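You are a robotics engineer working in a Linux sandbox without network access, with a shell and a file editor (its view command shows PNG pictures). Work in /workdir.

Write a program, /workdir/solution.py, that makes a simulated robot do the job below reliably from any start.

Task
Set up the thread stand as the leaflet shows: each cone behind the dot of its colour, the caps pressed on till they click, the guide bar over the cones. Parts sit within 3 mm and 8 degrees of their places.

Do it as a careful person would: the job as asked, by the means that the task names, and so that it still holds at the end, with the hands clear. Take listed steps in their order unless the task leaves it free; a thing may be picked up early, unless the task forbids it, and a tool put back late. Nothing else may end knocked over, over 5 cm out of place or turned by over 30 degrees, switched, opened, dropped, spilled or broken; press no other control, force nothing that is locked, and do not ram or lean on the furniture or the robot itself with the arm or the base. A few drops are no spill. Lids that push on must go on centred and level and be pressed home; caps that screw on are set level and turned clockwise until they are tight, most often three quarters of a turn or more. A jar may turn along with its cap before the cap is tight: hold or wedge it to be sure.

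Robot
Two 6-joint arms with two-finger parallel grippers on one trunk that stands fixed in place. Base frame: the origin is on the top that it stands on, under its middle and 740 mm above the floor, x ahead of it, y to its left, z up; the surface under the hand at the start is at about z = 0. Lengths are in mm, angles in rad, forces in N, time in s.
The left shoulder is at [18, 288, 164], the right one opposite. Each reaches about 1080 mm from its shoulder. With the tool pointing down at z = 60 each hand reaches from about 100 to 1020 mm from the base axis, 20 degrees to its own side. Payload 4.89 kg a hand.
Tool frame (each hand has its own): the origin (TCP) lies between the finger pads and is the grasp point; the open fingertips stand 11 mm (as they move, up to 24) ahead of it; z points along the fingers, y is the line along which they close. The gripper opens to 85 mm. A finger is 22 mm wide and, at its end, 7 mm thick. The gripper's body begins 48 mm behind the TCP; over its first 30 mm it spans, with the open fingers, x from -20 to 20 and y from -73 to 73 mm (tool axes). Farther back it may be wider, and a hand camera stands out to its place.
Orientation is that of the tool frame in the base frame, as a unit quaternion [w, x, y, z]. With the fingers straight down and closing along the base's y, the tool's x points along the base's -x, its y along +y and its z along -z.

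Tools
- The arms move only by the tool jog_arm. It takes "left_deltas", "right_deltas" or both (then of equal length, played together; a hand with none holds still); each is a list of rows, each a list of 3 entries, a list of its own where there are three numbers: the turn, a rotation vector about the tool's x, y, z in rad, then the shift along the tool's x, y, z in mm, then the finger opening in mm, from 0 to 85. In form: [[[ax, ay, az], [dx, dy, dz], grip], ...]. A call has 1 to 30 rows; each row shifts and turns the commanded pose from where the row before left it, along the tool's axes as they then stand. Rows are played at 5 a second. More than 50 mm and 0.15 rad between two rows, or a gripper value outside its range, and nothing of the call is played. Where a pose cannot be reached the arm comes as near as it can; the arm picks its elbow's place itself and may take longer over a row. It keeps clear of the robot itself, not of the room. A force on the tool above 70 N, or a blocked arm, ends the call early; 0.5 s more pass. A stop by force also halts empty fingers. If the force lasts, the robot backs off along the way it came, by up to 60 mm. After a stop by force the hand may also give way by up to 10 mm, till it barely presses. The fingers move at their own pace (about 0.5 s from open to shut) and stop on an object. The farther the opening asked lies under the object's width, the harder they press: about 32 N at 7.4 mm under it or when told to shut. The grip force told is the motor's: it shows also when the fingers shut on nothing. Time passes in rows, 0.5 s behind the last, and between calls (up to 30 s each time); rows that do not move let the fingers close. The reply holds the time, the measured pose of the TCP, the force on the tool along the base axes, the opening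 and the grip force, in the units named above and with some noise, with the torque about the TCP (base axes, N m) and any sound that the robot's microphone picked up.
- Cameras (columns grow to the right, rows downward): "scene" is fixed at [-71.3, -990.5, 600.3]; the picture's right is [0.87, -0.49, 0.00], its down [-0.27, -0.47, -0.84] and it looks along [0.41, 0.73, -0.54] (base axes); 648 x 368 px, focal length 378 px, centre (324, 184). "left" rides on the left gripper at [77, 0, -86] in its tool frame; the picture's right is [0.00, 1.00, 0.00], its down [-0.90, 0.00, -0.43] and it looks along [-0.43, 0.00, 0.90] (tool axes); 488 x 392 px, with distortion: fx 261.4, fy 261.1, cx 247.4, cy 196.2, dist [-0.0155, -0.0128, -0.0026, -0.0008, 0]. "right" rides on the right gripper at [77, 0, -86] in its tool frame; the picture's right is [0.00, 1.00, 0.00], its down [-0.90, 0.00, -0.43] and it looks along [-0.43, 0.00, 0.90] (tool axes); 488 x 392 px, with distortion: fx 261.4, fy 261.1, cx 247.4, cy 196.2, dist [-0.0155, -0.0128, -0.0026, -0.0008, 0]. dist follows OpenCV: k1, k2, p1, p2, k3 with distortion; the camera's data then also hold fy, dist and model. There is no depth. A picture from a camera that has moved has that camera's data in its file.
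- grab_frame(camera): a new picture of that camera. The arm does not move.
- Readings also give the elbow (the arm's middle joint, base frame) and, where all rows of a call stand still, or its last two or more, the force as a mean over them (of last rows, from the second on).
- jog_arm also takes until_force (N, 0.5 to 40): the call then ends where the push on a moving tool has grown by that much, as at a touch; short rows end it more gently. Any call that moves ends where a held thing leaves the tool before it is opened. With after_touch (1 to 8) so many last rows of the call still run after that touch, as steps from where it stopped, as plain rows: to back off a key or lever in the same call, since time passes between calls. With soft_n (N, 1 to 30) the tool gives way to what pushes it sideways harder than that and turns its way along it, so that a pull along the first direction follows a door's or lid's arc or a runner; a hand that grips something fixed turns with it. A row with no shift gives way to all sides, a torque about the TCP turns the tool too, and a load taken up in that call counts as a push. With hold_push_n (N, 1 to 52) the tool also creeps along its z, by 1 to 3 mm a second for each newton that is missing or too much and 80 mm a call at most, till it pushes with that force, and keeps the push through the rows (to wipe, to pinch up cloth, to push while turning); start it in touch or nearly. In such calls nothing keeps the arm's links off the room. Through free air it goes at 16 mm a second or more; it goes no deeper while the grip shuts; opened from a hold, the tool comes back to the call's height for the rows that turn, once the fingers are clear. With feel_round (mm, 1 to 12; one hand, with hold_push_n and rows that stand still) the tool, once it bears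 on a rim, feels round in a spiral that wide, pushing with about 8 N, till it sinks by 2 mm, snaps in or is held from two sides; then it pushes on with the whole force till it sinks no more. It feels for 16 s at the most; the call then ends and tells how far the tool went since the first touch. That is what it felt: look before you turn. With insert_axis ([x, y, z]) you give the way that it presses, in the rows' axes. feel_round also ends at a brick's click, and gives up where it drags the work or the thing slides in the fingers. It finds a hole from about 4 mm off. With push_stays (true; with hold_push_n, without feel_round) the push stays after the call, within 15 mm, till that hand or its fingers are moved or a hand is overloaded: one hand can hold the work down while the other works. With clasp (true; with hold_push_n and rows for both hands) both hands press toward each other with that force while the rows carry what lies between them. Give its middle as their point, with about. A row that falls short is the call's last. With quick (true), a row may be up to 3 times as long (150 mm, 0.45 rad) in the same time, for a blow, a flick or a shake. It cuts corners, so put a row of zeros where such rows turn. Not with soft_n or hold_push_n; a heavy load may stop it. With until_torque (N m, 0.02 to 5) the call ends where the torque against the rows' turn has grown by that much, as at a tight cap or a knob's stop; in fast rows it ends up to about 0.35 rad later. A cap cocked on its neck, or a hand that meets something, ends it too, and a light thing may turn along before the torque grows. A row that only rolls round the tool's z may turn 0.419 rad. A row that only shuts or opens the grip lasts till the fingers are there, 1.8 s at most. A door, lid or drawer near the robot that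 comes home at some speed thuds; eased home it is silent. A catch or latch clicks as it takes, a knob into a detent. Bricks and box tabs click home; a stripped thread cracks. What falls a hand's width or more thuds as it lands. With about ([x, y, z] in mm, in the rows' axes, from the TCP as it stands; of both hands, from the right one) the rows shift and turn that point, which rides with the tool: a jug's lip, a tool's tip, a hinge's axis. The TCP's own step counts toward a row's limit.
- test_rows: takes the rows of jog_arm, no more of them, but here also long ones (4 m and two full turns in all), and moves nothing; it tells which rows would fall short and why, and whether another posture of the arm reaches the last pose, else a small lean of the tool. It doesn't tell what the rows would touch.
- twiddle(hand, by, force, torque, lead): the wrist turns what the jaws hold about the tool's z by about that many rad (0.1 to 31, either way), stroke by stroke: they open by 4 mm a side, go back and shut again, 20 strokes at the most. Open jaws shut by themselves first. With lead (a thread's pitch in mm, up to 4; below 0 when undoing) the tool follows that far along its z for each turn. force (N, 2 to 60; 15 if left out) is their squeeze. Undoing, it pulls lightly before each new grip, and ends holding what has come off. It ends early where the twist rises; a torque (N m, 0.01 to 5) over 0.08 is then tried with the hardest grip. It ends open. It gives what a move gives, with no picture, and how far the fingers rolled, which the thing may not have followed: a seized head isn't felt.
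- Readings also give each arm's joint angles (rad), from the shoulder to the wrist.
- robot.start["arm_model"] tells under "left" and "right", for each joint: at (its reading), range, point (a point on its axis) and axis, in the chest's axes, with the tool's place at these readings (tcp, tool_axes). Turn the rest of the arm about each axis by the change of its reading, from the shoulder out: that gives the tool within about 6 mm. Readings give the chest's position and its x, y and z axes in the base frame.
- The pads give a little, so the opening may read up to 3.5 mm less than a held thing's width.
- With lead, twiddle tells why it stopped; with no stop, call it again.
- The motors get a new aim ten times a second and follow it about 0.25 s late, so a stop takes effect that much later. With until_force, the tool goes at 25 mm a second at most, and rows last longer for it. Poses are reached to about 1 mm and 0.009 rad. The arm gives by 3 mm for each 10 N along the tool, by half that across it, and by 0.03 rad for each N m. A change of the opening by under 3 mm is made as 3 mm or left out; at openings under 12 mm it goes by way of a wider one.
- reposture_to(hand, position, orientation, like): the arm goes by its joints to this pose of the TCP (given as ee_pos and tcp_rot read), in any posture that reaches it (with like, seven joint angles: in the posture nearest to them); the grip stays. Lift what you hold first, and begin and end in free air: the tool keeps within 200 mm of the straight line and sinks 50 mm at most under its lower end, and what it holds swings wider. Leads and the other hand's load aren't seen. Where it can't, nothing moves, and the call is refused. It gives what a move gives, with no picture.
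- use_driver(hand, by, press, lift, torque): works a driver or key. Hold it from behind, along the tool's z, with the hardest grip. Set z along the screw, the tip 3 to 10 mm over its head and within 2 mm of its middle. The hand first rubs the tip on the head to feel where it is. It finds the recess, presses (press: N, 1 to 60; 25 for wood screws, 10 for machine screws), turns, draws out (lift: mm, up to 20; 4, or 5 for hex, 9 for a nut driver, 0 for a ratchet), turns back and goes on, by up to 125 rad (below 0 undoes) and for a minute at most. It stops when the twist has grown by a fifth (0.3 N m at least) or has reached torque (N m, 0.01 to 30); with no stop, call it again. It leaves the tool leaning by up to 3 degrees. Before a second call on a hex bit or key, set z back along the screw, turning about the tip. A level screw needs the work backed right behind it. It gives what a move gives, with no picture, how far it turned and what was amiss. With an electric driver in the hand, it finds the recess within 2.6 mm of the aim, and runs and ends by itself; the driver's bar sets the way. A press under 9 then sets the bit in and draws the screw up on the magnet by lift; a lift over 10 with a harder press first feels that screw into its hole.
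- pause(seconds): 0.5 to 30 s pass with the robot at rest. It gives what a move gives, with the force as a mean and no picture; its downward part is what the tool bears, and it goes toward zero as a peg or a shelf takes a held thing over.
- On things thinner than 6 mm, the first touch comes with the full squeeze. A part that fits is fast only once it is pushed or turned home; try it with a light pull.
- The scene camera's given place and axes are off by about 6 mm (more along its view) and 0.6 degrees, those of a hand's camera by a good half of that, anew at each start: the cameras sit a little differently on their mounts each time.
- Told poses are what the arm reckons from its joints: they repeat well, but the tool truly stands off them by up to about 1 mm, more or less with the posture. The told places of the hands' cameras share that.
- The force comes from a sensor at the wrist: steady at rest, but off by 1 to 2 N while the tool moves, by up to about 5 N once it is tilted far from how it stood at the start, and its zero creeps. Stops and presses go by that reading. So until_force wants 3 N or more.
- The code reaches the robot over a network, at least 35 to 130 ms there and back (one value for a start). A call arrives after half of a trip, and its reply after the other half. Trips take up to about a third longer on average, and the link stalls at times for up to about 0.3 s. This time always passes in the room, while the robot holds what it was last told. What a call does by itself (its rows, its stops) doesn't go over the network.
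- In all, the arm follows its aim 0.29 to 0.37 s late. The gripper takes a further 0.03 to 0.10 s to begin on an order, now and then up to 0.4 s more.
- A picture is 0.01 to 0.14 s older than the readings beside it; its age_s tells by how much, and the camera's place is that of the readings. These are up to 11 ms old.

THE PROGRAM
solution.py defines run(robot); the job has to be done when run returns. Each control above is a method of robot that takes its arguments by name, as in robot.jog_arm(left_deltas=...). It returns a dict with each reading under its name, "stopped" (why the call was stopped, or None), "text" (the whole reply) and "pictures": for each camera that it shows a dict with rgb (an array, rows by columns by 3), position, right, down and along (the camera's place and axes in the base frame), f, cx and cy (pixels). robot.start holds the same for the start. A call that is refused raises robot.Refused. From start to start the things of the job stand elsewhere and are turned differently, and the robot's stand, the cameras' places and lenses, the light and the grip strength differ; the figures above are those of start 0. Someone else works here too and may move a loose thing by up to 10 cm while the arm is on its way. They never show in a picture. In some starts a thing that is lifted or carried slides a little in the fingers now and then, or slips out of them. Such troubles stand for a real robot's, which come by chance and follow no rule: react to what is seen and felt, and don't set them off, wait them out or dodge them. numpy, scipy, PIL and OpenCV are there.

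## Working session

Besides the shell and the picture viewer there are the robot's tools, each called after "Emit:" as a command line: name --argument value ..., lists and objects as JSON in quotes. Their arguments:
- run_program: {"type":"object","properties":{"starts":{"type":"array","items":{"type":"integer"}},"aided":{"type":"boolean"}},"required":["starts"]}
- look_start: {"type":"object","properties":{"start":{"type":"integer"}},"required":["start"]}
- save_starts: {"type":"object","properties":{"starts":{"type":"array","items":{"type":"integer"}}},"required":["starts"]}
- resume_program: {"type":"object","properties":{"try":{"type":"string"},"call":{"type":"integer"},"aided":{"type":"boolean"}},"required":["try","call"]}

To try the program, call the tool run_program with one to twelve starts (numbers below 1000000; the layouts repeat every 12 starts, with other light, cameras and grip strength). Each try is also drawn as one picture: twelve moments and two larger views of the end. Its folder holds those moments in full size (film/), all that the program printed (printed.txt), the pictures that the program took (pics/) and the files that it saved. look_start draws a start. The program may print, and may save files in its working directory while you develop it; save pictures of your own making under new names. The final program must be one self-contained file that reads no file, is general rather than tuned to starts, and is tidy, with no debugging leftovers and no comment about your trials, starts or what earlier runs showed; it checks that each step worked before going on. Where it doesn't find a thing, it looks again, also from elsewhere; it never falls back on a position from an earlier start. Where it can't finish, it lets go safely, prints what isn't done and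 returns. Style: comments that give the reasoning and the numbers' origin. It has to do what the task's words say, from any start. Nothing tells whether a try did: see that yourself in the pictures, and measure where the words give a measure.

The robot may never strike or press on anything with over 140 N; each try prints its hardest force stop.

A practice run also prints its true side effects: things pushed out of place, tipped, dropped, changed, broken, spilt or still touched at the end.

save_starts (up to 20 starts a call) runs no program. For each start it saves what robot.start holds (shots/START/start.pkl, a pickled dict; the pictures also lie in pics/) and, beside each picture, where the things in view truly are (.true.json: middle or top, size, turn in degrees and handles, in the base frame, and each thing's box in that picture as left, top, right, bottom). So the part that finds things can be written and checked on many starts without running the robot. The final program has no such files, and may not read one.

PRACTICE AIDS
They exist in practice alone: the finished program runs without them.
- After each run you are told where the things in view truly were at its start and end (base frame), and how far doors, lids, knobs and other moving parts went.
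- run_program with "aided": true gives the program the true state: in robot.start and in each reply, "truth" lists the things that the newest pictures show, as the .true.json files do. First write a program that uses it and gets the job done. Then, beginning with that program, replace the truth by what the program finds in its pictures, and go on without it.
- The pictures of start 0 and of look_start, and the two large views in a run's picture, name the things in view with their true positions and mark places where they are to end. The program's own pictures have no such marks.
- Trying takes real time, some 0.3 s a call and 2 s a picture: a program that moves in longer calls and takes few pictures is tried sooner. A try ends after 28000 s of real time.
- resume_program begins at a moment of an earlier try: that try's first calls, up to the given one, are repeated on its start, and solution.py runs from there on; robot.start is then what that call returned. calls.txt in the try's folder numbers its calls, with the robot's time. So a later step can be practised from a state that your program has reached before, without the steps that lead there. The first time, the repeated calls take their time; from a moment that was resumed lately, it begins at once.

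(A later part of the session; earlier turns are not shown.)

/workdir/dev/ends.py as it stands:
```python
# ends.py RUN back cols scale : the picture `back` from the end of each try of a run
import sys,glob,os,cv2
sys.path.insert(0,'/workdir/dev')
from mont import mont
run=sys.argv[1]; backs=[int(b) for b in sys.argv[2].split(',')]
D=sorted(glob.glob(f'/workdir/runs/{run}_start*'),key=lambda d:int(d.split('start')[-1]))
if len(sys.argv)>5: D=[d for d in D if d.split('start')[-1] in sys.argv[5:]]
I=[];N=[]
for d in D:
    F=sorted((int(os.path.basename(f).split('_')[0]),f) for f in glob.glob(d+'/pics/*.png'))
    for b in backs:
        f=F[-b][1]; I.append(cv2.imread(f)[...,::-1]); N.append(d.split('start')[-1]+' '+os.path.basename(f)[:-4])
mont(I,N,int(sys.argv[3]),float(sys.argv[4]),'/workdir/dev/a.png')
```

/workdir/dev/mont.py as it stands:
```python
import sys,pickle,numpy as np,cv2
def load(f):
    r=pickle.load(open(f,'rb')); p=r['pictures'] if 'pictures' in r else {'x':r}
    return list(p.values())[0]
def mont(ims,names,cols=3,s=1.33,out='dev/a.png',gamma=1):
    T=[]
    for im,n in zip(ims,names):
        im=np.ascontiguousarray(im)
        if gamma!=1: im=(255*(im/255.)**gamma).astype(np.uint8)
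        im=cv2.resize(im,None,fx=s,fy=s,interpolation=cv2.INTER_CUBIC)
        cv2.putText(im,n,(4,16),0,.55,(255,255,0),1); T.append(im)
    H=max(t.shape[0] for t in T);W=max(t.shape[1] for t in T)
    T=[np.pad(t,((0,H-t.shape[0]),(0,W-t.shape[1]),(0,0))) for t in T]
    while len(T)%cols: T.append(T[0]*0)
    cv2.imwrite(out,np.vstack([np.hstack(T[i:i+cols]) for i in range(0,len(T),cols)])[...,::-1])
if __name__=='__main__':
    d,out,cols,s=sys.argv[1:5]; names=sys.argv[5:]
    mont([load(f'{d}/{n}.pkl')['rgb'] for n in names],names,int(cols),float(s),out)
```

Emit:
run_program --starts '[107,108,109,110,111,112,113,114,115,116,117,118]'

```text
start 107: the program ran to its end; ended at 649 s after 595 calls; force stops 0; side effects: none; picture: runs/054_start107/film.png
truly, at the start (base frame, mm): thread stand base middle [406.0, -87.0, 74.0], turned -90.0 degrees; cone holder middle [534.0, -222.0, 24.0], turned -67.0 degrees; yellow thread cone middle [460.0, -404.0, 53.0], turned -84.0 degrees; felt pad middle [215.0, 320.0, 5.0], turned 106.0 degrees; cone holder middle [275.0, -226.0, 24.0], turned 51.0 degrees; green thread cone middle [444.0, 143.0, 53.0], turned -81.0 degrees; felt pad middle [299.0, 333.0, 5.0], turned 162.0 degrees; red thread cone middle [409.0, -319.0, 53.0], turned -99.0 degrees; felt pad middle [519.0, 268.0, 5.0], turned 39.0 degrees; cone holder middle [192.0, -545.0, 24.0], turned 21.0 degrees; blue thread cone middle [429.0, 233.0, 53.0], turned -92.0 degrees; square mast middle [566.0, -416.0, 111.0], turned -121.0 degrees; thread guide bar middle [235.0, -5.0, 13.0], turned -101.0 degrees; spool cap middle [262.0, 240.0, 8.0], turned -117.0 degrees; spool cap middle [387.0, -409.0, 8.0], turned -91.0 degrees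; spool cap middle [323.0, 185.0, 8.0], turned -82.0 degrees
truly, at the end (base frame, mm): thread stand base middle [406.0, -87.0, 74.0], turned -90.0 degrees; felt pad middle [398.0, 40.0, 22.0], turned 46.0 degrees; cone holder middle [398.0, -130.0, 50.0], turned -74.0 degrees; yellow thread cone middle [397.0, 40.0, 83.0], turned -69.0 degrees; felt pad middle [398.0, -44.0, 22.0], turned 120.0 degrees; cone holder middle [399.0, -215.0, 50.0], turned 35.0 degrees; green thread cone middle [398.0, -46.0, 83.0], turned -66.0 degrees; felt pad middle [398.0, -130.0, 22.0], turned 167.0 degrees; red thread cone middle [398.0, -130.0, 83.0], turned -99.0 degrees; felt pad middle [398.0, -215.0, 22.0], turned 50.0 degrees; cone holder middle [398.0, 40.0, 50.0], turned 51.0 degrees; blue thread cone middle [398.0, -216.0, 83.0], turned -137.0 degrees; square mast middle [451.0, -87.0, 123.0], turned -90.0 degrees; thread guide bar middle [422.0, -87.0, 220.0], turned -90.0 degrees; spool cap middle [397.0, 40.0, 145.0], turned -115.0 degrees; spool cap middle [398.0, -130.0, 145.0], turned -73.0 degrees
The thread stand is set up.

start 108: the program ran to its end; ended at 682 s after 585 calls; force stops 0; side effects: none; picture: runs/054_start108/film.png
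truly, at the start (base frame, mm): thread stand base middle [367.0, -152.0, 74.0], turned -89.0 degrees; felt pad middle [329.0, 262.0, 5.0], turned -35.0 degrees; cone holder middle [168.0, -341.0, 24.0], turned -46.0 degrees; yellow thread cone middle [427.0, -454.0, 53.0], turned -82.0 degrees; felt pad middle [269.0, 72.0, 5.0], turned -94.0 degrees; cone holder middle [209.0, -501.0, 24.0], turned 82.0 degrees; green thread cone middle [433.0, 91.0, 53.0], turned -98.0 degrees; felt pad middle [520.0, 9.0, 5.0], turned -113.0 degrees; cone holder middle [518.0, -214.0, 24.0], turned 158.0 degrees; red thread cone middle [485.0, -336.0, 53.0], turned -86.0 degrees; felt pad middle [282.0, 380.0, 5.0], turned -13.0 degrees; cone holder middle [234.0, -661.0, 24.0], turned -59.0 degrees; blue thread cone middle [509.0, 205.0, 53.0], turned 41.0 degrees; square mast middle [557.0, -550.0, 111.0], turned -121.0 degrees; thread guide bar middle [197.0, -147.0, 13.0], turned -78.0 degrees; spool cap middle [339.0, 182.0, 8.0], turned -88.0 degrees
truly, at the end (base frame, mm): thread stand base middle [367.0, -152.0, 74.0], turned -89.0 degrees; felt pad middle [357.0, -109.0, 22.0], turned -37.0 degrees; yellow thread cone middle [356.0, -24.0, 83.0], turned -66.0 degrees; felt pad middle [359.0, -194.0, 22.0], turned -132.0 degrees; green thread cone middle [358.0, -110.0, 83.0], turned -126.0 degrees; felt pad middle [362.0, -279.0, 22.0], turned -137.0 degrees; cone holder middle [362.0, -279.0, 50.0], turned 158.0 degrees; red thread cone middle [360.0, -194.0, 83.0], turned -84.0 degrees; felt pad middle [357.0, -24.0, 22.0], turned -14.0 degrees; blue thread cone middle [361.0, -279.0, 83.0], turned -3.0 degrees; square mast middle [411.0, -150.0, 123.0], turned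 -89.0 degrees; thread guide bar middle [383.0, -151.0, 220.0], turned -89.0 degrees; spool cap middle [358.0, -109.0, 145.0], turned -65.0 degrees; spool cap middle [356.0, -24.0, 145.0], turned 70.0 degrees; spool cap middle [360.0, -194.0, 145.0], turned -112.0 degrees; spool cap middle [362.0, -279.0, 145.0], turned -110.0 degrees
The thread stand is set up.

start 109: the program ran to its end; ended at 661 s after 490 calls; force stops 0; side effects: none; picture: runs/054_start109/film.png
truly, at the start (base frame, mm): thread stand base middle [356.0, 100.0, 74.0], turned -91.0 degrees; felt pad middle [253.0, 482.0, 5.0], turned -179.0 degrees; cone holder middle [306.0, -405.0, 24.0], turned 149.0 degrees; yellow thread cone middle [418.0, -219.0, 53.0], turned -114.0 degrees; felt pad middle [351.0, 496.0, 5.0], turned 3.0 degrees; cone holder middle [113.0, 1.0, 24.0], turned -65.0 degrees; green thread cone middle [469.0, 330.0, 53.0], turned -4.0 degrees; felt pad middle [511.0, 243.0, 5.0], turned -28.0 degrees; red thread cone middle [487.0, -25.0, 53.0], turned -170.0 degrees; felt pad middle [114.0, 549.0, 5.0], turned 56.0 degrees; cone holder middle [148.0, -109.0, 24.0], turned -95.0 degrees; blue thread cone middle [478.0, 434.0, 53.0], turned -143.0 degrees; square mast middle [355.0, -318.0, 111.0], turned -99.0 degrees; thread guide bar middle [222.0, 139.0, 13.0], turned 91.0 degrees; spool cap middle [258.0, 359.0, 8.0], turned -124.0 degrees; spool cap middle [331.0, -221.0, 8.0], turned -125.0 degrees
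truly, at the end (base frame, mm): thread stand base middle [356.0, 100.0, 74.0], turned -91.0 degrees; felt pad middle [347.0, 58.0, 22.0], turned -179.0 degrees; yellow thread cone middle [352.0, 228.0, 83.0], turned -70.0 degrees; felt pad middle [349.0, 142.0, 22.0], turned -27.0 degrees; green thread cone middle [349.0, 142.0, 83.0], turned -5.0 degrees; felt pad middle [345.0, -27.0, 22.0], turned -19.0 degrees; red thread cone middle [346.0, 57.0, 83.0], turned -142.0 degrees; felt pad middle [351.0, 228.0, 22.0], turned 19.0 degrees; blue thread cone middle [345.0, -29.0, 83.0], turned -159.0 degrees; thread guide bar middle [372.0, 99.0, 220.0], turned -91.0 degrees; spool cap middle [351.0, 227.0, 145.0], turned -123.0 degrees; spool cap middle [347.0, 57.0, 145.0], turned -125.0 degrees; spool cap middle [349.0, 142.0, 145.0], turned -91.0 degrees; spool cap middle [345.0, -27.0, 145.0], turned -105.0 degrees
The thread stand is set up.

start 110: the program ran to its end; ended at 707 s after 610 calls; force stops 0; side effects: none; picture: runs/054_start110/film.png
truly, at the start (base frame, mm): thread stand base middle [385.0, -101.0, 74.0], turned -97.0 degrees; felt pad middle [339.0, 287.0, 5.0], turned -4.0 degrees; cone holder middle [128.0, -557.0, 24.0], turned -135.0 degrees; yellow thread cone middle [524.0, -378.0, 53.0], turned -74.0 degrees; felt pad middle [545.0, 342.0, 5.0], turned 83.0 degrees; cone holder middle [382.0, -600.0, 24.0], turned 108.0 degrees; green thread cone middle [501.0, 139.0, 53.0], turned -80.0 degrees; felt pad middle [216.0, 361.0, 5.0], turned -27.0 degrees; cone holder middle [157.0, -282.0, 24.0], turned 22.0 degrees; red thread cone middle [425.0, -373.0, 53.0], turned -80.0 degrees; cone holder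 middle [568.0, -470.0, 24.0], turned 87.0 degrees; blue thread cone middle [479.0, 239.0, 53.0], turned -146.0 degrees; square mast middle [395.0, -510.0, 111.0], turned -98.0 degrees; thread guide bar middle [233.0, -58.0, 13.0], turned -92.0 degrees; spool cap middle [251.0, 174.0, 8.0], turned -109.0 degrees; spool cap middle [210.0, -389.0, 8.0], turned -125.0 degrees
truly, at the end (base frame, mm): thread stand base middle [385.0, -101.0, 74.0], turned -97.0 degrees; felt pad middle [372.0, -142.0, 22.0], turned -10.0 degrees; yellow thread cone middle [391.0, 28.0, 83.0], turned -80.0 degrees; felt pad middle [382.0, -58.0, 22.0], turned 68.0 degrees; green thread cone middle [381.0, -58.0, 83.0], turned -72.0 degrees; felt pad middle [391.0, 26.0, 22.0], turned -24.0 degrees; cone holder middle [362.0, -226.0, 50.0], turned -33.0 degrees; red thread cone middle [372.0, -141.0, 83.0], turned -71.0 degrees; felt pad middle [362.0, -226.0, 22.0], turned 48.0 degrees; cone holder middle [372.0, -141.0, 50.0], turned 102.0 degrees; blue thread cone middle [362.0, -226.0, 83.0], turned 163.0 degrees; square mast middle [429.0, -106.0, 123.0], turned -97.0 degrees; thread guide bar middle [401.0, -103.0, 220.0], turned -97.0 degrees; spool cap middle [391.0, 27.0, 145.0], turned -100.0 degrees; spool cap middle [372.0, -142.0, 145.0], turned -130.0 degrees; spool cap middle [382.0, -57.0, 145.0], turned -110.0 degrees
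The thread stand is set up.

start 111: the program ran to its end; ended at 949 s after 722 calls; force stops 0; side effects: none; picture: runs/054_start111/film.png
truly, at the start (base frame, mm): thread stand base middle [390.0, 21.0, 74.0], turned -88.0 degrees; felt pad middle [194.0, 419.0, 5.0], turned -10.0 degrees; cone holder middle [408.0, -201.0, 24.0], turned 84.0 degrees; yellow thread cone middle [413.0, -355.0, 53.0], turned -119.0 degrees; felt pad middle [335.0, 412.0, 5.0], turned 12.0 degrees; cone holder middle [449.0, -558.0, 24.0], turned 130.0 degrees; green thread cone middle [429.0, 252.0, 53.0], turned -160.0 degrees; felt pad middle [511.0, 80.0, 5.0], turned 2.0 degrees; cone holder middle [278.0, -373.0, 24.0], turned -165.0 degrees; red thread cone middle [510.0, -222.0, 53.0], turned -74.0 degrees; felt pad middle [159.0, 237.0, 5.0], turned 75.0 degrees; cone holder middle [390.0, -480.0, 24.0], turned 33.0 degrees; blue thread cone middle [545.0, 322.0, 53.0], turned -123.0 degrees; square mast middle [526.0, -400.0, 111.0], turned -122.0 degrees; thread guide bar middle [218.0, -77.0, 13.0], turned -111.0 degrees; spool cap middle [265.0, 264.0, 8.0], turned -71.0 degrees
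truly, at the end (base frame, mm): thread stand base middle [390.0, 21.0, 74.0], turned -88.0 degrees; felt pad middle [379.0, 147.0, 22.0], turned -12.0 degrees; cone holder middle [386.0, -107.0, 50.0], turned 77.0 degrees; yellow thread cone middle [378.0, 149.0, 83.0], turned -118.0 degrees; felt pad middle [380.0, 63.0, 22.0], turned -3.0 degrees; green thread cone middle [381.0, 64.0, 83.0], turned -158.0 degrees; felt pad middle [385.0, -107.0, 22.0], turned 19.0 degrees; cone holder middle [383.0, -22.0, 50.0], turned -165.0 degrees; red thread cone middle [383.0, -21.0, 83.0], turned -72.0 degrees; felt pad middle [383.0, -22.0, 22.0], turned 90.0 degrees; blue thread cone middle [386.0, -106.0, 83.0], turned -121.0 degrees; square mast middle [435.0, 22.0, 123.0], turned -88.0 degrees; thread guide bar middle [407.0, 21.0, 220.0], turned -88.0 degrees; spool cap middle [379.0, 148.0, 145.0], turned -67.0 degrees; spool cap middle [386.0, -107.0, 145.0], turned -99.0 degrees; spool cap middle [381.0, 63.0, 145.0], turned -94.0 degrees
Trying again: the hand touched something 3 mm short of the pad.
Trying again: the pad slipped out of the fingers.
Trying again: the red slipped out of the fingers.
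Trying again: the green slipped out of the fingers.
The thread stand is set up.

start 112: the program ran to its end; ended at 686 s after 604 calls; force stops 0; side effects: none; picture: runs/054_start112/film.png
truly, at the start (base frame, mm): thread stand base middle [379.0, -84.0, 74.0], turned -85.0 degrees; felt pad middle [402.0, 323.0, 5.0], turned 38.0 degrees; cone holder middle [102.0, -134.0, 24.0], turned 2.0 degrees; yellow thread cone middle [505.0, -403.0, 53.0], turned -96.0 degrees; felt pad middle [219.0, 363.0, 5.0], turned 121.0 degrees; cone holder middle [305.0, -543.0, 24.0], turned 90.0 degrees; green thread cone middle [431.0, 144.0, 53.0], turned -91.0 degrees; felt pad middle [130.0, -16.0, 5.0], turned 55.0 degrees; cone holder middle [219.0, -437.0, 24.0], turned -153.0 degrees; red thread cone middle [402.0, -352.0, 53.0], turned -87.0 degrees; felt pad middle [195.0, 128.0, 5.0], turned -126.0 degrees; cone holder middle [149.0, -223.0, 24.0], turned -60.0 degrees; blue thread cone middle [453.0, 227.0, 53.0], turned -117.0 degrees; square mast middle [549.0, -515.0, 111.0], turned -59.0 degrees; thread guide bar middle [244.0, -100.0, 13.0], turned -90.0 degrees; spool cap middle [323.0, 206.0, 8.0], turned -91.0 degrees
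truly, at the end (base frame, mm): thread stand base middle [379.0, -84.0, 74.0], turned -85.0 degrees; felt pad middle [368.0, -43.0, 22.0], turned 47.0 degrees; yellow thread cone middle [360.0, 43.0, 83.0], turned -76.0 degrees; felt pad middle [361.0, 42.0, 22.0], turned 138.0 degrees; green thread cone middle [367.0, -43.0, 83.0], turned -71.0 degrees; felt pad middle [382.0, -213.0, 22.0], turned 27.0 degrees; red thread cone middle [375.0, -127.0, 83.0], turned -83.0 degrees; felt pad middle [374.0, -127.0, 22.0], turned 176.0 degrees; cone holder middle [382.0, -212.0, 50.0], turned -59.0 degrees; blue thread cone middle [383.0, -212.0, 83.0], turned -157.0 degrees; square mast middle [424.0, -81.0, 123.0], turned 5.0 degrees; thread guide bar middle [396.0, -83.0, 220.0], turned -85.0 degrees; spool cap middle [368.0, -43.0, 145.0], turned -69.0 degrees; spool cap middle [361.0, 42.0, 145.0], turned -95.0 degrees; spool cap middle [375.0, -127.0, 145.0], turned -63.0 degrees; spool cap middle [381.0, -212.0, 145.0], turned -128.0 degrees
The thread stand is set up.

start 113: the program ran to its end; ended at 846 s after 616 calls; force stops 0; side effects: none; picture: runs/054_start113/film.png
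truly, at the start (base frame, mm): thread stand base middle [420.0, 6.0, 74.0], turned -83.0 degrees; felt pad middle [122.0, 147.0, 5.0], turned 133.0 degrees; cone holder middle [244.0, -234.0, 24.0], turned 10.0 degrees; yellow thread cone middle [414.0, -315.0, 53.0], turned -95.0 degrees; felt pad middle [209.0, 428.0, 5.0], turned -164.0 degrees; cone holder middle [568.0, -337.0, 24.0], turned 134.0 degrees; green thread cone middle [518.0, 266.0, 53.0], turned -72.0 degrees; felt pad middle [122.0, 3.0, 5.0], turned -97.0 degrees; red thread cone middle [493.0, -226.0, 53.0], turned -10.0 degrees; felt pad middle [362.0, 475.0, 5.0], turned -15.0 degrees; cone holder middle [182.0, -352.0, 24.0], turned -81.0 degrees; blue thread cone middle [426.0, 304.0, 53.0], turned -54.0 degrees; square mast middle [452.0, -405.0, 111.0], turned -106.0 degrees; thread guide bar middle [256.0, 26.0, 13.0], turned -90.0 degrees; spool cap middle [328.0, 365.0, 8.0], turned -77.0 degrees; spool cap middle [339.0, -348.0, 8.0], turned 43.0 degrees
truly, at the end (base frame, mm): thread stand base middle [420.0, 6.0, 74.0], turned -83.0 degrees; felt pad middle [417.0, -37.0, 22.0], turned -175.0 degrees; cone holder middle [427.0, -122.0, 50.0], turned 7.0 degrees; yellow thread cone middle [396.0, 133.0, 83.0], turned -91.0 degrees; felt pad middle [408.0, 47.0, 22.0], turned -157.0 degrees; green thread cone middle [406.0, 47.0, 83.0], turned -72.0 degrees; felt pad middle [428.0, -122.0, 22.0], turned -128.0 degrees; red thread cone middle [417.0, -37.0, 83.0], turned -3.0 degrees; felt pad middle [396.0, 131.0, 22.0], turned -38.0 degrees; blue thread cone middle [427.0, -121.0, 83.0], turned -46.0 degrees; square mast middle [464.0, 11.0, 123.0], turned -83.0 degrees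; thread guide bar middle [436.0, 8.0, 220.0], turned -83.0 degrees; spool cap middle [407.0, 47.0, 145.0], turned -85.0 degrees; spool cap middle [396.0, 132.0, 145.0], turned 87.0 degrees; spool cap middle [417.0, -37.0, 145.0], turned -88.0 degrees; spool cap middle [427.0, -122.0, 145.0], turned -112.0 degrees
Trying again: the pad is not where it was.
Trying again: the green slipped out of the fingers.
The thread stand is set up.

start 114: the program ran to its end; ended at 891 s after 959 calls; force stops 0; side effects: none; picture: runs/054_start114/film.png
truly, at the start (base frame, mm): thread stand base middle [330.0, -50.0, 74.0], turned -90.0 degrees; felt pad middle [26.0, 265.0, 5.0], turned -137.0 degrees; cone holder middle [210.0, -323.0, 24.0], turned 38.0 degrees; yellow thread cone middle [494.0, -355.0, 53.0], turned -93.0 degrees; felt pad middle [493.0, 270.0, 5.0], turned -90.0 degrees; cone holder middle [439.0, -78.0, 24.0], turned -1.0 degrees; green thread cone middle [474.0, 65.0, 53.0], turned 0.0 degrees; felt pad middle [128.0, 210.0, 5.0], turned 166.0 degrees; red thread cone middle [390.0, -315.0, 53.0], turned -105.0 degrees; felt pad middle [193.0, 332.0, 5.0], turned 30.0 degrees; cone holder middle [219.0, -469.0, 24.0], turned 24.0 degrees; blue thread cone middle [367.0, 276.0, 53.0], turned -96.0 degrees; square mast middle [370.0, -471.0, 111.0], turned -101.0 degrees; thread guide bar middle [160.0, -34.0, 13.0], turned -91.0 degrees; spool cap middle [286.0, 271.0, 8.0], turned -107.0 degrees; spool cap middle [288.0, -358.0, 8.0], turned -106.0 degrees
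truly, at the end (base frame, mm): thread stand base middle [330.0, -50.0, 74.0], turned -90.0 degrees; felt pad middle [321.0, 77.0, 22.0], turned -57.0 degrees; cone holder middle [322.0, -93.0, 50.0], turned 24.0 degrees; yellow thread cone middle [322.0, 79.0, 83.0], turned -97.0 degrees; felt pad middle [322.0, -93.0, 22.0], turned -89.0 degrees; cone holder middle [322.0, -177.0, 50.0], turned -16.0 degrees; green thread cone middle [321.0, -7.0, 83.0], turned -30.0 degrees; felt pad middle [322.0, -178.0, 22.0], turned 165.0 degrees; red thread cone middle [322.0, -92.0, 83.0], turned -105.0 degrees; felt pad middle [322.0, -8.0, 22.0], turned 74.0 degrees; blue thread cone middle [322.0, -178.0, 83.0], turned -96.0 degrees; square mast middle [375.0, -50.0, 123.0], turned -90.0 degrees; thread guide bar middle [346.0, -50.0, 220.0], turned -90.0 degrees; spool cap middle [322.0, -7.0, 145.0], turned -110.0 degrees; spool cap middle [322.0, 78.0, 145.0], turned -46.0 degrees; spool cap middle [322.0, -92.0, 145.0], turned -47.0 degrees
Trying again: the pad slipped out of the fingers.
Trying again: the red slipped out of the fingers.
The thread stand is set up.

start 115: the program ran to its end; ended at 659 s after 596 calls; force stops 0; side effects: none; picture: runs/054_start115/film.png
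truly, at the start (base frame, mm): thread stand base middle [386.0, -96.0, 74.0], turned -93.0 degrees; felt pad middle [343.0, 265.0, 5.0], turned 10.0 degrees; cone holder middle [187.0, -541.0, 24.0], turned -143.0 degrees; yellow thread cone middle [490.0, -423.0, 53.0], turned -92.0 degrees; felt pad middle [426.0, 390.0, 5.0], turned 5.0 degrees; cone holder middle [355.0, -549.0, 24.0], turned 118.0 degrees; green thread cone middle [485.0, 144.0, 53.0], turned -97.0 degrees; felt pad middle [46.0, 206.0, 5.0], turned -114.0 degrees; cone holder middle [262.0, -351.0, 24.0], turned -131.0 degrees; red thread cone middle [448.0, -325.0, 53.0], turned -85.0 degrees; felt pad middle [265.0, 86.0, 5.0], turned 100.0 degrees; cone holder middle [137.0, -282.0, 24.0], turned -80.0 degrees; blue thread cone middle [506.0, 237.0, 53.0], turned -103.0 degrees; square mast middle [447.0, -522.0, 111.0], turned -92.0 degrees; thread guide bar middle [228.0, -143.0, 13.0], turned -90.0 degrees; spool cap middle [226.0, 188.0, 8.0], turned -112.0 degrees
truly, at the end (base frame, mm): thread stand base middle [386.0, -96.0, 74.0], turned -93.0 degrees; felt pad middle [376.0, -137.0, 22.0], turned 16.0 degrees; yellow thread cone middle [385.0, 32.0, 83.0], turned -80.0 degrees; felt pad middle [385.0, 32.0, 22.0], turned -20.0 degrees; green thread cone middle [380.0, -53.0, 83.0], turned -85.0 degrees; felt pad middle [380.0, -53.0, 22.0], turned -83.0 degrees; cone holder middle [370.0, -223.0, 50.0], turned -136.0 degrees; red thread cone middle [375.0, -138.0, 83.0], turned -85.0 degrees; felt pad middle [370.0, -223.0, 22.0], turned 49.0 degrees; cone holder middle [376.0, -137.0, 50.0], turned -151.0 degrees; blue thread cone middle [370.0, -223.0, 83.0], turned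 -151.0 degrees; square mast middle [431.0, -98.0, 123.0], turned -93.0 degrees; thread guide bar middle [403.0, -97.0, 220.0], turned -93.0 degrees; spool cap middle [385.0, 32.0, 145.0], turned -101.0 degrees; spool cap middle [376.0, -138.0, 145.0], turned -24.0 degrees; spool cap middle [380.0, -53.0, 145.0], turned -72.0 degrees
The thread stand is set up.

start 116: the program ran to its end; ended at 758 s after 665 calls; force stops 0; side effects: none; picture: runs/054_start116/film.png
truly, at the start (base frame, mm): thread stand base middle [380.0, -100.0, 74.0], turned -90.0 degrees; felt pad middle [175.0, 372.0, 5.0], turned 126.0 degrees; cone holder middle [246.0, -408.0, 24.0], turned 139.0 degrees; yellow thread cone middle [462.0, -423.0, 53.0], turned -81.0 degrees; felt pad middle [499.0, -32.0, 5.0], turned -152.0 degrees; cone holder middle [409.0, -617.0, 24.0], turned -1.0 degrees; green thread cone middle [495.0, 109.0, 53.0], turned -102.0 degrees; felt pad middle [117.0, -12.0, 5.0], turned -18.0 degrees; cone holder middle [112.0, -174.0, 24.0], turned -90.0 degrees; red thread cone middle [402.0, -327.0, 53.0], turned -93.0 degrees; felt pad middle [44.0, 104.0, 5.0], turned -94.0 degrees; cone holder middle [566.0, -272.0, 24.0], turned 172.0 degrees; blue thread cone middle [499.0, 231.0, 53.0], turned -106.0 degrees; square mast middle [368.0, -535.0, 111.0], turned -90.0 degrees; thread guide bar middle [249.0, -17.0, 13.0], turned -87.0 degrees; spool cap middle [405.0, 189.0, 8.0], turned -59.0 degrees
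truly, at the end (base frame, mm): thread stand base middle [380.0, -100.0, 74.0], turned -90.0 degrees; felt pad middle [372.0, 27.0, 22.0], turned 159.0 degrees; yellow thread cone middle [372.0, 29.0, 83.0], turned -66.0 degrees; felt pad middle [372.0, -227.0, 22.0], turned -163.0 degrees; green thread cone middle [371.0, -57.0, 83.0], turned -132.0 degrees; felt pad middle [372.0, -143.0, 22.0], turned 17.0 degrees; cone holder middle [372.0, -142.0, 50.0], turned -140.0 degrees; red thread cone middle [373.0, -143.0, 83.0], turned -93.0 degrees; felt pad middle [372.0, -58.0, 22.0], turned -15.0 degrees; cone holder middle [372.0, -227.0, 50.0], turned 178.0 degrees; blue thread cone middle [372.0, -228.0, 83.0], turned -151.0 degrees; square mast middle [425.0, -100.0, 123.0], turned -90.0 degrees; thread guide bar middle [397.0, -100.0, 220.0], turned -90.0 degrees; spool cap middle [372.0, 28.0, 145.0], turned -44.0 degrees; spool cap middle [372.0, -142.0, 145.0], turned 164.0 degrees; spool cap middle [372.0, -57.0, 145.0], turned 34.0 degrees
Trying again: the pad is not where it was.
The thread stand is set up.

start 117: the program ran to its end; ended at 947 s after 962 calls; force stops 0; side effects: none; picture: runs/054_start117/film.png
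truly, at the start (base frame, mm): thread stand base middle [371.0, -3.0, 74.0], turned -90.0 degrees; felt pad middle [248.0, 295.0, 5.0], turned 1.0 degrees; cone holder middle [524.0, -172.0, 24.0], turned -143.0 degrees; yellow thread cone middle [529.0, -286.0, 53.0], turned -65.0 degrees; felt pad middle [241.0, 372.0, 5.0], turned 172.0 degrees; cone holder middle [216.0, -397.0, 24.0], turned 152.0 degrees; green thread cone middle [447.0, 244.0, 53.0], turned 122.0 degrees; cone holder middle [537.0, -406.0, 24.0], turned -124.0 degrees; red thread cone middle [436.0, -236.0, 53.0], turned -79.0 degrees; felt pad middle [245.0, 211.0, 5.0], turned -102.0 degrees; blue thread cone middle [438.0, 380.0, 53.0], turned 68.0 degrees; square mast middle [399.0, -469.0, 111.0], turned -75.0 degrees; thread guide bar middle [199.0, -31.0, 13.0], turned -82.0 degrees; spool cap middle [331.0, 332.0, 8.0], turned -123.0 degrees; spool cap middle [320.0, -345.0, 8.0], turned -106.0 degrees; spool cap middle [365.0, 223.0, 8.0], turned -94.0 degrees
truly, at the end (base frame, mm): thread stand base middle [371.0, -3.0, 74.0], turned -90.0 degrees; felt pad middle [363.0, 40.0, 22.0], turned 30.0 degrees; cone holder middle [362.0, -130.0, 50.0], turned -152.0 degrees; yellow thread cone middle [362.0, 125.0, 83.0], turned -65.0 degrees; felt pad middle [363.0, 124.0, 22.0], turned 165.0 degrees; green thread cone middle [363.0, 40.0, 83.0], turned 122.0 degrees; felt pad middle [362.0, -45.0, 22.0], turned -79.0 degrees; red thread cone middle [363.0, -46.0, 83.0], turned -69.0 degrees; felt pad middle [362.0, -131.0, 22.0], turned -85.0 degrees; blue thread cone middle [361.0, -130.0, 83.0], turned 49.0 degrees; square mast middle [415.0, -3.0, 123.0], turned -90.0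 degrees; thread guide bar middle [387.0, -3.0, 220.0], turned -90.0 degrees; spool cap middle [363.0, 40.0, 145.0], turned -122.0 degrees; spool cap middle [363.0, 125.0, 145.0], turned -91.0 degrees; spool cap middle [363.0, -45.0, 145.0], turned -66.0 degrees; spool cap middle [363.0, -130.0, 145.0], turned -25.0 degrees
Trying again: the pad is not where it was.
Trying again: no clear way for the left arm to [368.  40. 209.].
Trying again: the red slipped out of the fingers.
The thread stand is set up.

start 118: the program ran to its end; ended at 752 s after 937 calls; force stops 0; side effects: none; picture: runs/054_start118/film.png
truly, at the start (base frame, mm): thread stand base middle [338.0, -37.0, 74.0], turned -98.0 degrees; felt pad middle [203.0, 309.0, 5.0], turned 84.0 degrees; cone holder middle [206.0, -573.0, 24.0], turned 105.0 degrees; yellow thread cone middle [393.0, -386.0, 53.0], turned -109.0 degrees; felt pad middle [486.0, 289.0, 5.0], turned -118.0 degrees; cone holder middle [176.0, -357.0, 24.0], turned 95.0 degrees; green thread cone middle [485.0, 175.0, 53.0], turned -107.0 degrees; felt pad middle [431.0, 397.0, 5.0], turned -133.0 degrees; red thread cone middle [362.0, -288.0, 53.0], turned -107.0 degrees; felt pad middle [289.0, 399.0, 5.0], turned 112.0 degrees; cone holder middle [497.0, -453.0, 24.0], turned 0.0 degrees; blue thread cone middle [381.0, 274.0, 53.0], turned -65.0 degrees; square mast middle [331.0, -526.0, 111.0], turned -95.0 degrees; thread guide bar middle [174.0, 3.0, 13.0], turned -96.0 degrees; spool cap middle [279.0, 304.0, 8.0], turned -95.0 degrees; spool cap middle [187.0, -263.0, 8.0], turned -76.0 degrees
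truly, at the end (base frame, mm): thread stand base middle [338.0, -37.0, 74.0], turned -98.0 degrees; felt pad middle [325.0, -79.0, 22.0], turned 104.0 degrees; yellow thread cone middle [348.0, 91.0, 83.0], turned -102.0 degrees; felt pad middle [313.0, -162.0, 22.0], turned -110.0 degrees; cone holder middle [313.0, -162.0, 50.0], turned 71.0 degrees; green thread cone middle [336.0, 6.0, 83.0], turned -100.0 degrees; felt pad middle [347.0, 90.0, 22.0], turned -154.0 degrees; cone holder middle [324.0, -78.0, 50.0], turned 175.0 degrees; red thread cone middle [325.0, -77.0, 83.0], turned -113.0 degrees; felt pad middle [335.0, 6.0, 22.0], turned 98.0 degrees; blue thread cone middle [313.0, -162.0, 83.0], turned -74.0 degrees; square mast middle [383.0, -43.0, 123.0], turned -98.0 degrees; thread guide bar middle [355.0, -39.0, 220.0], turned -98.0 degrees; spool cap middle [348.0, 90.0, 145.0], turned -116.0 degrees; spool cap middle [313.0, -162.0, 145.0], turned -98.0 degrees; spool cap middle [336.0, 6.0, 145.0], turned -85.0 degrees
The thread stand is set up.
```

```bash
cd /workdir && python3 dev/ends.py 054 1 4 0.8 && cmp solution.py runs/054_start118/solution.py && echo same && cat runs/054_start*/printed.txt | sort | uniq -c | sort -rn; grep -l slipped runs/054_start*/printed.txt | wc -l
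```

```text
same
     12 The thread stand is set up.
      3 Trying again: the red slipped out of the fingers.
      3 Trying again: the pad is not where it was.
      2 Trying again: the pad slipped out of the fingers.
      2 Trying again: the green slipped out of the fingers.
      1 Trying again: the hand touched something 3 mm short of the pad.
      1 Trying again: no clear way for the left arm to [368.  40. 209.].
4
```

View /workdir/dev/a.png

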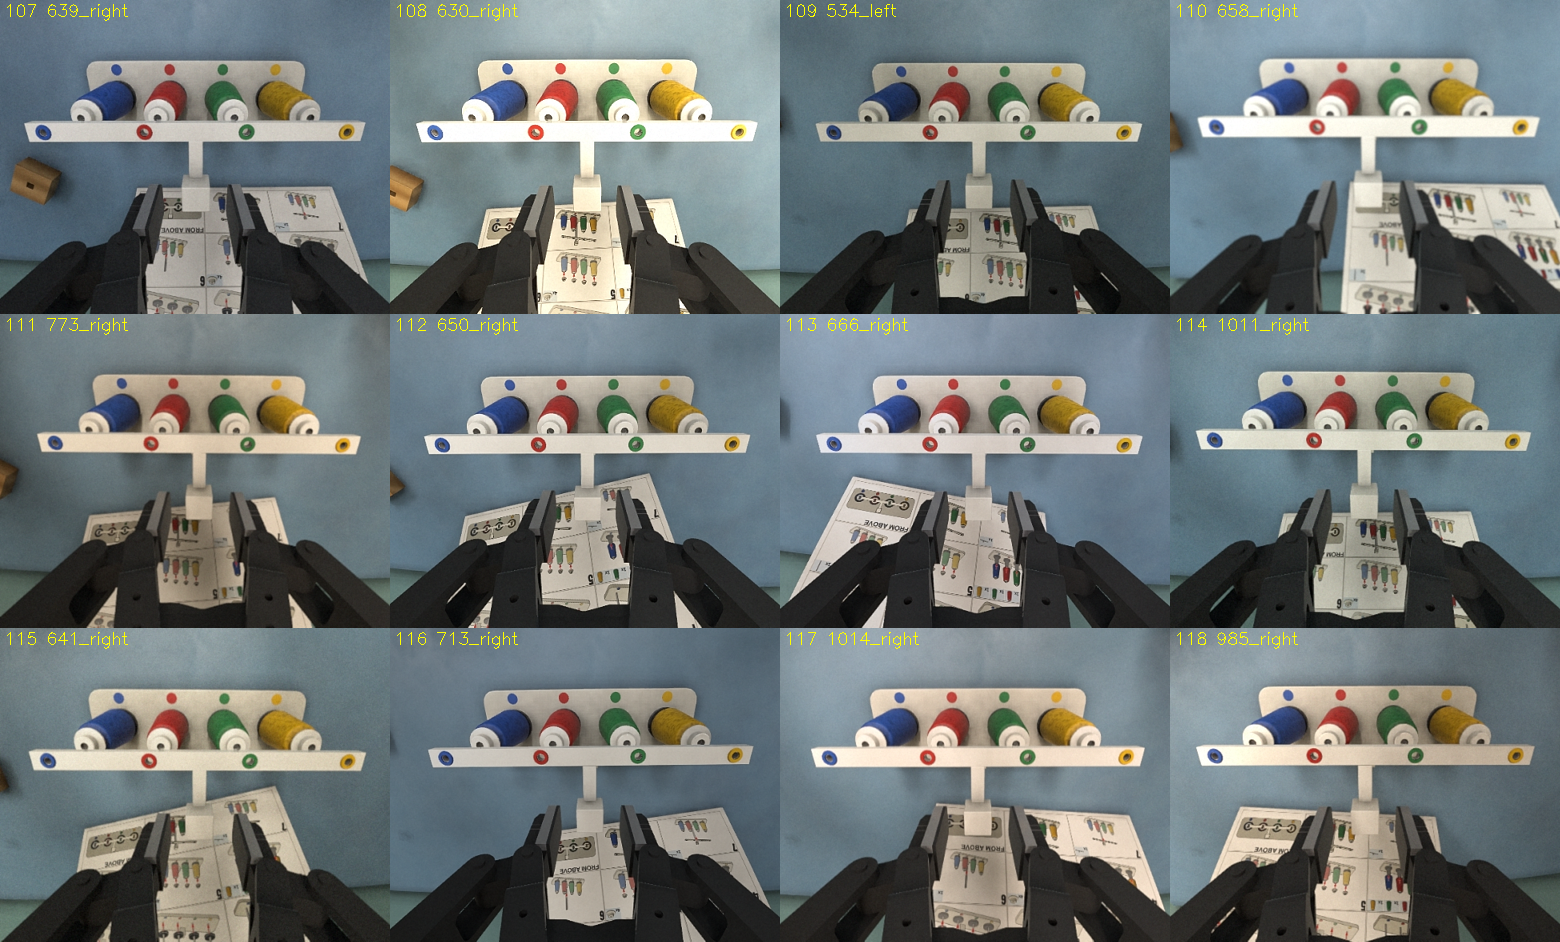

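View /workdir/runs/054_start117/film.png

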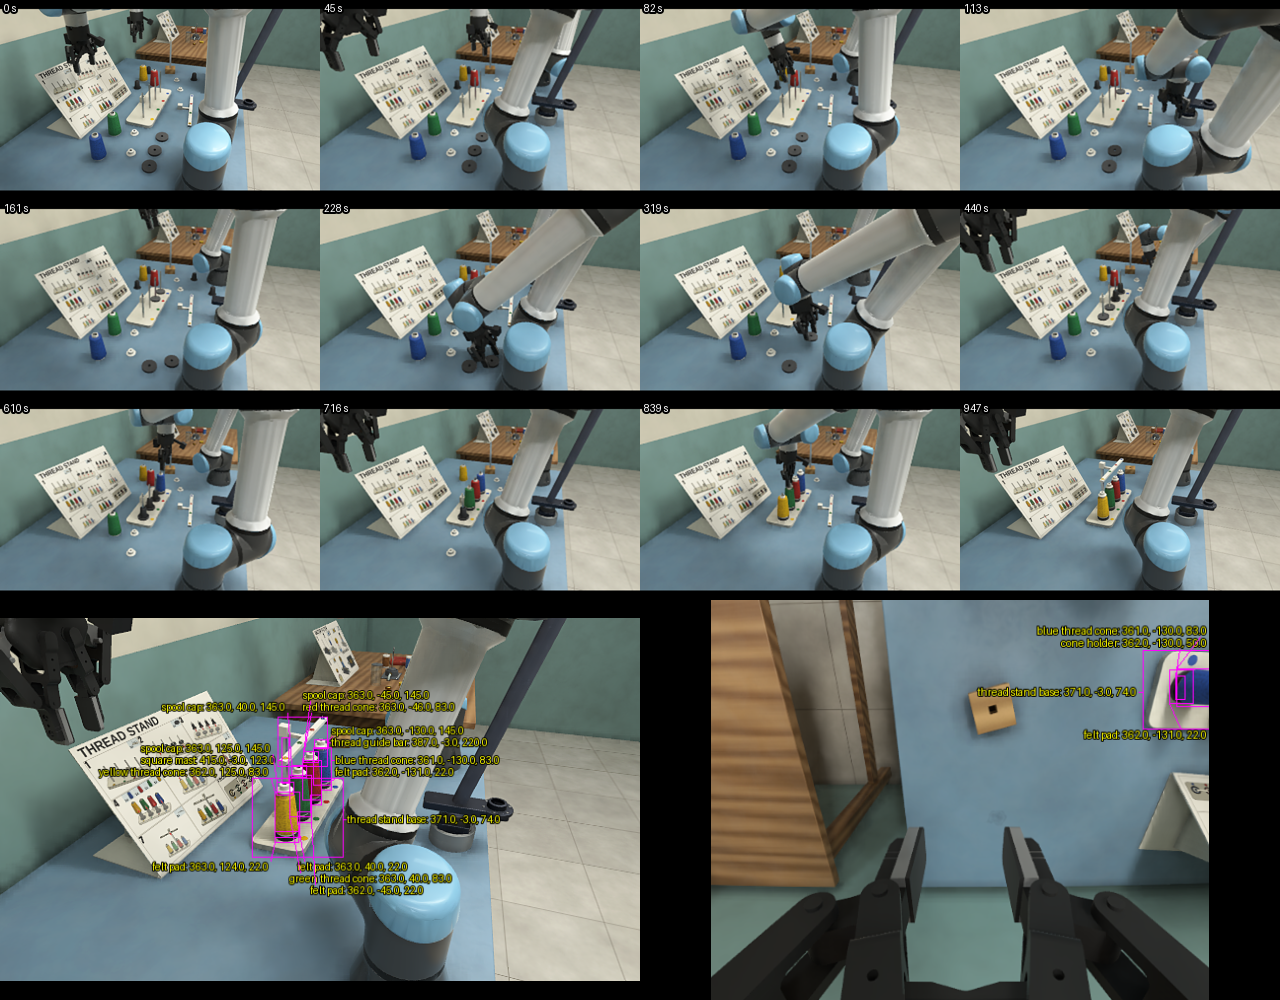

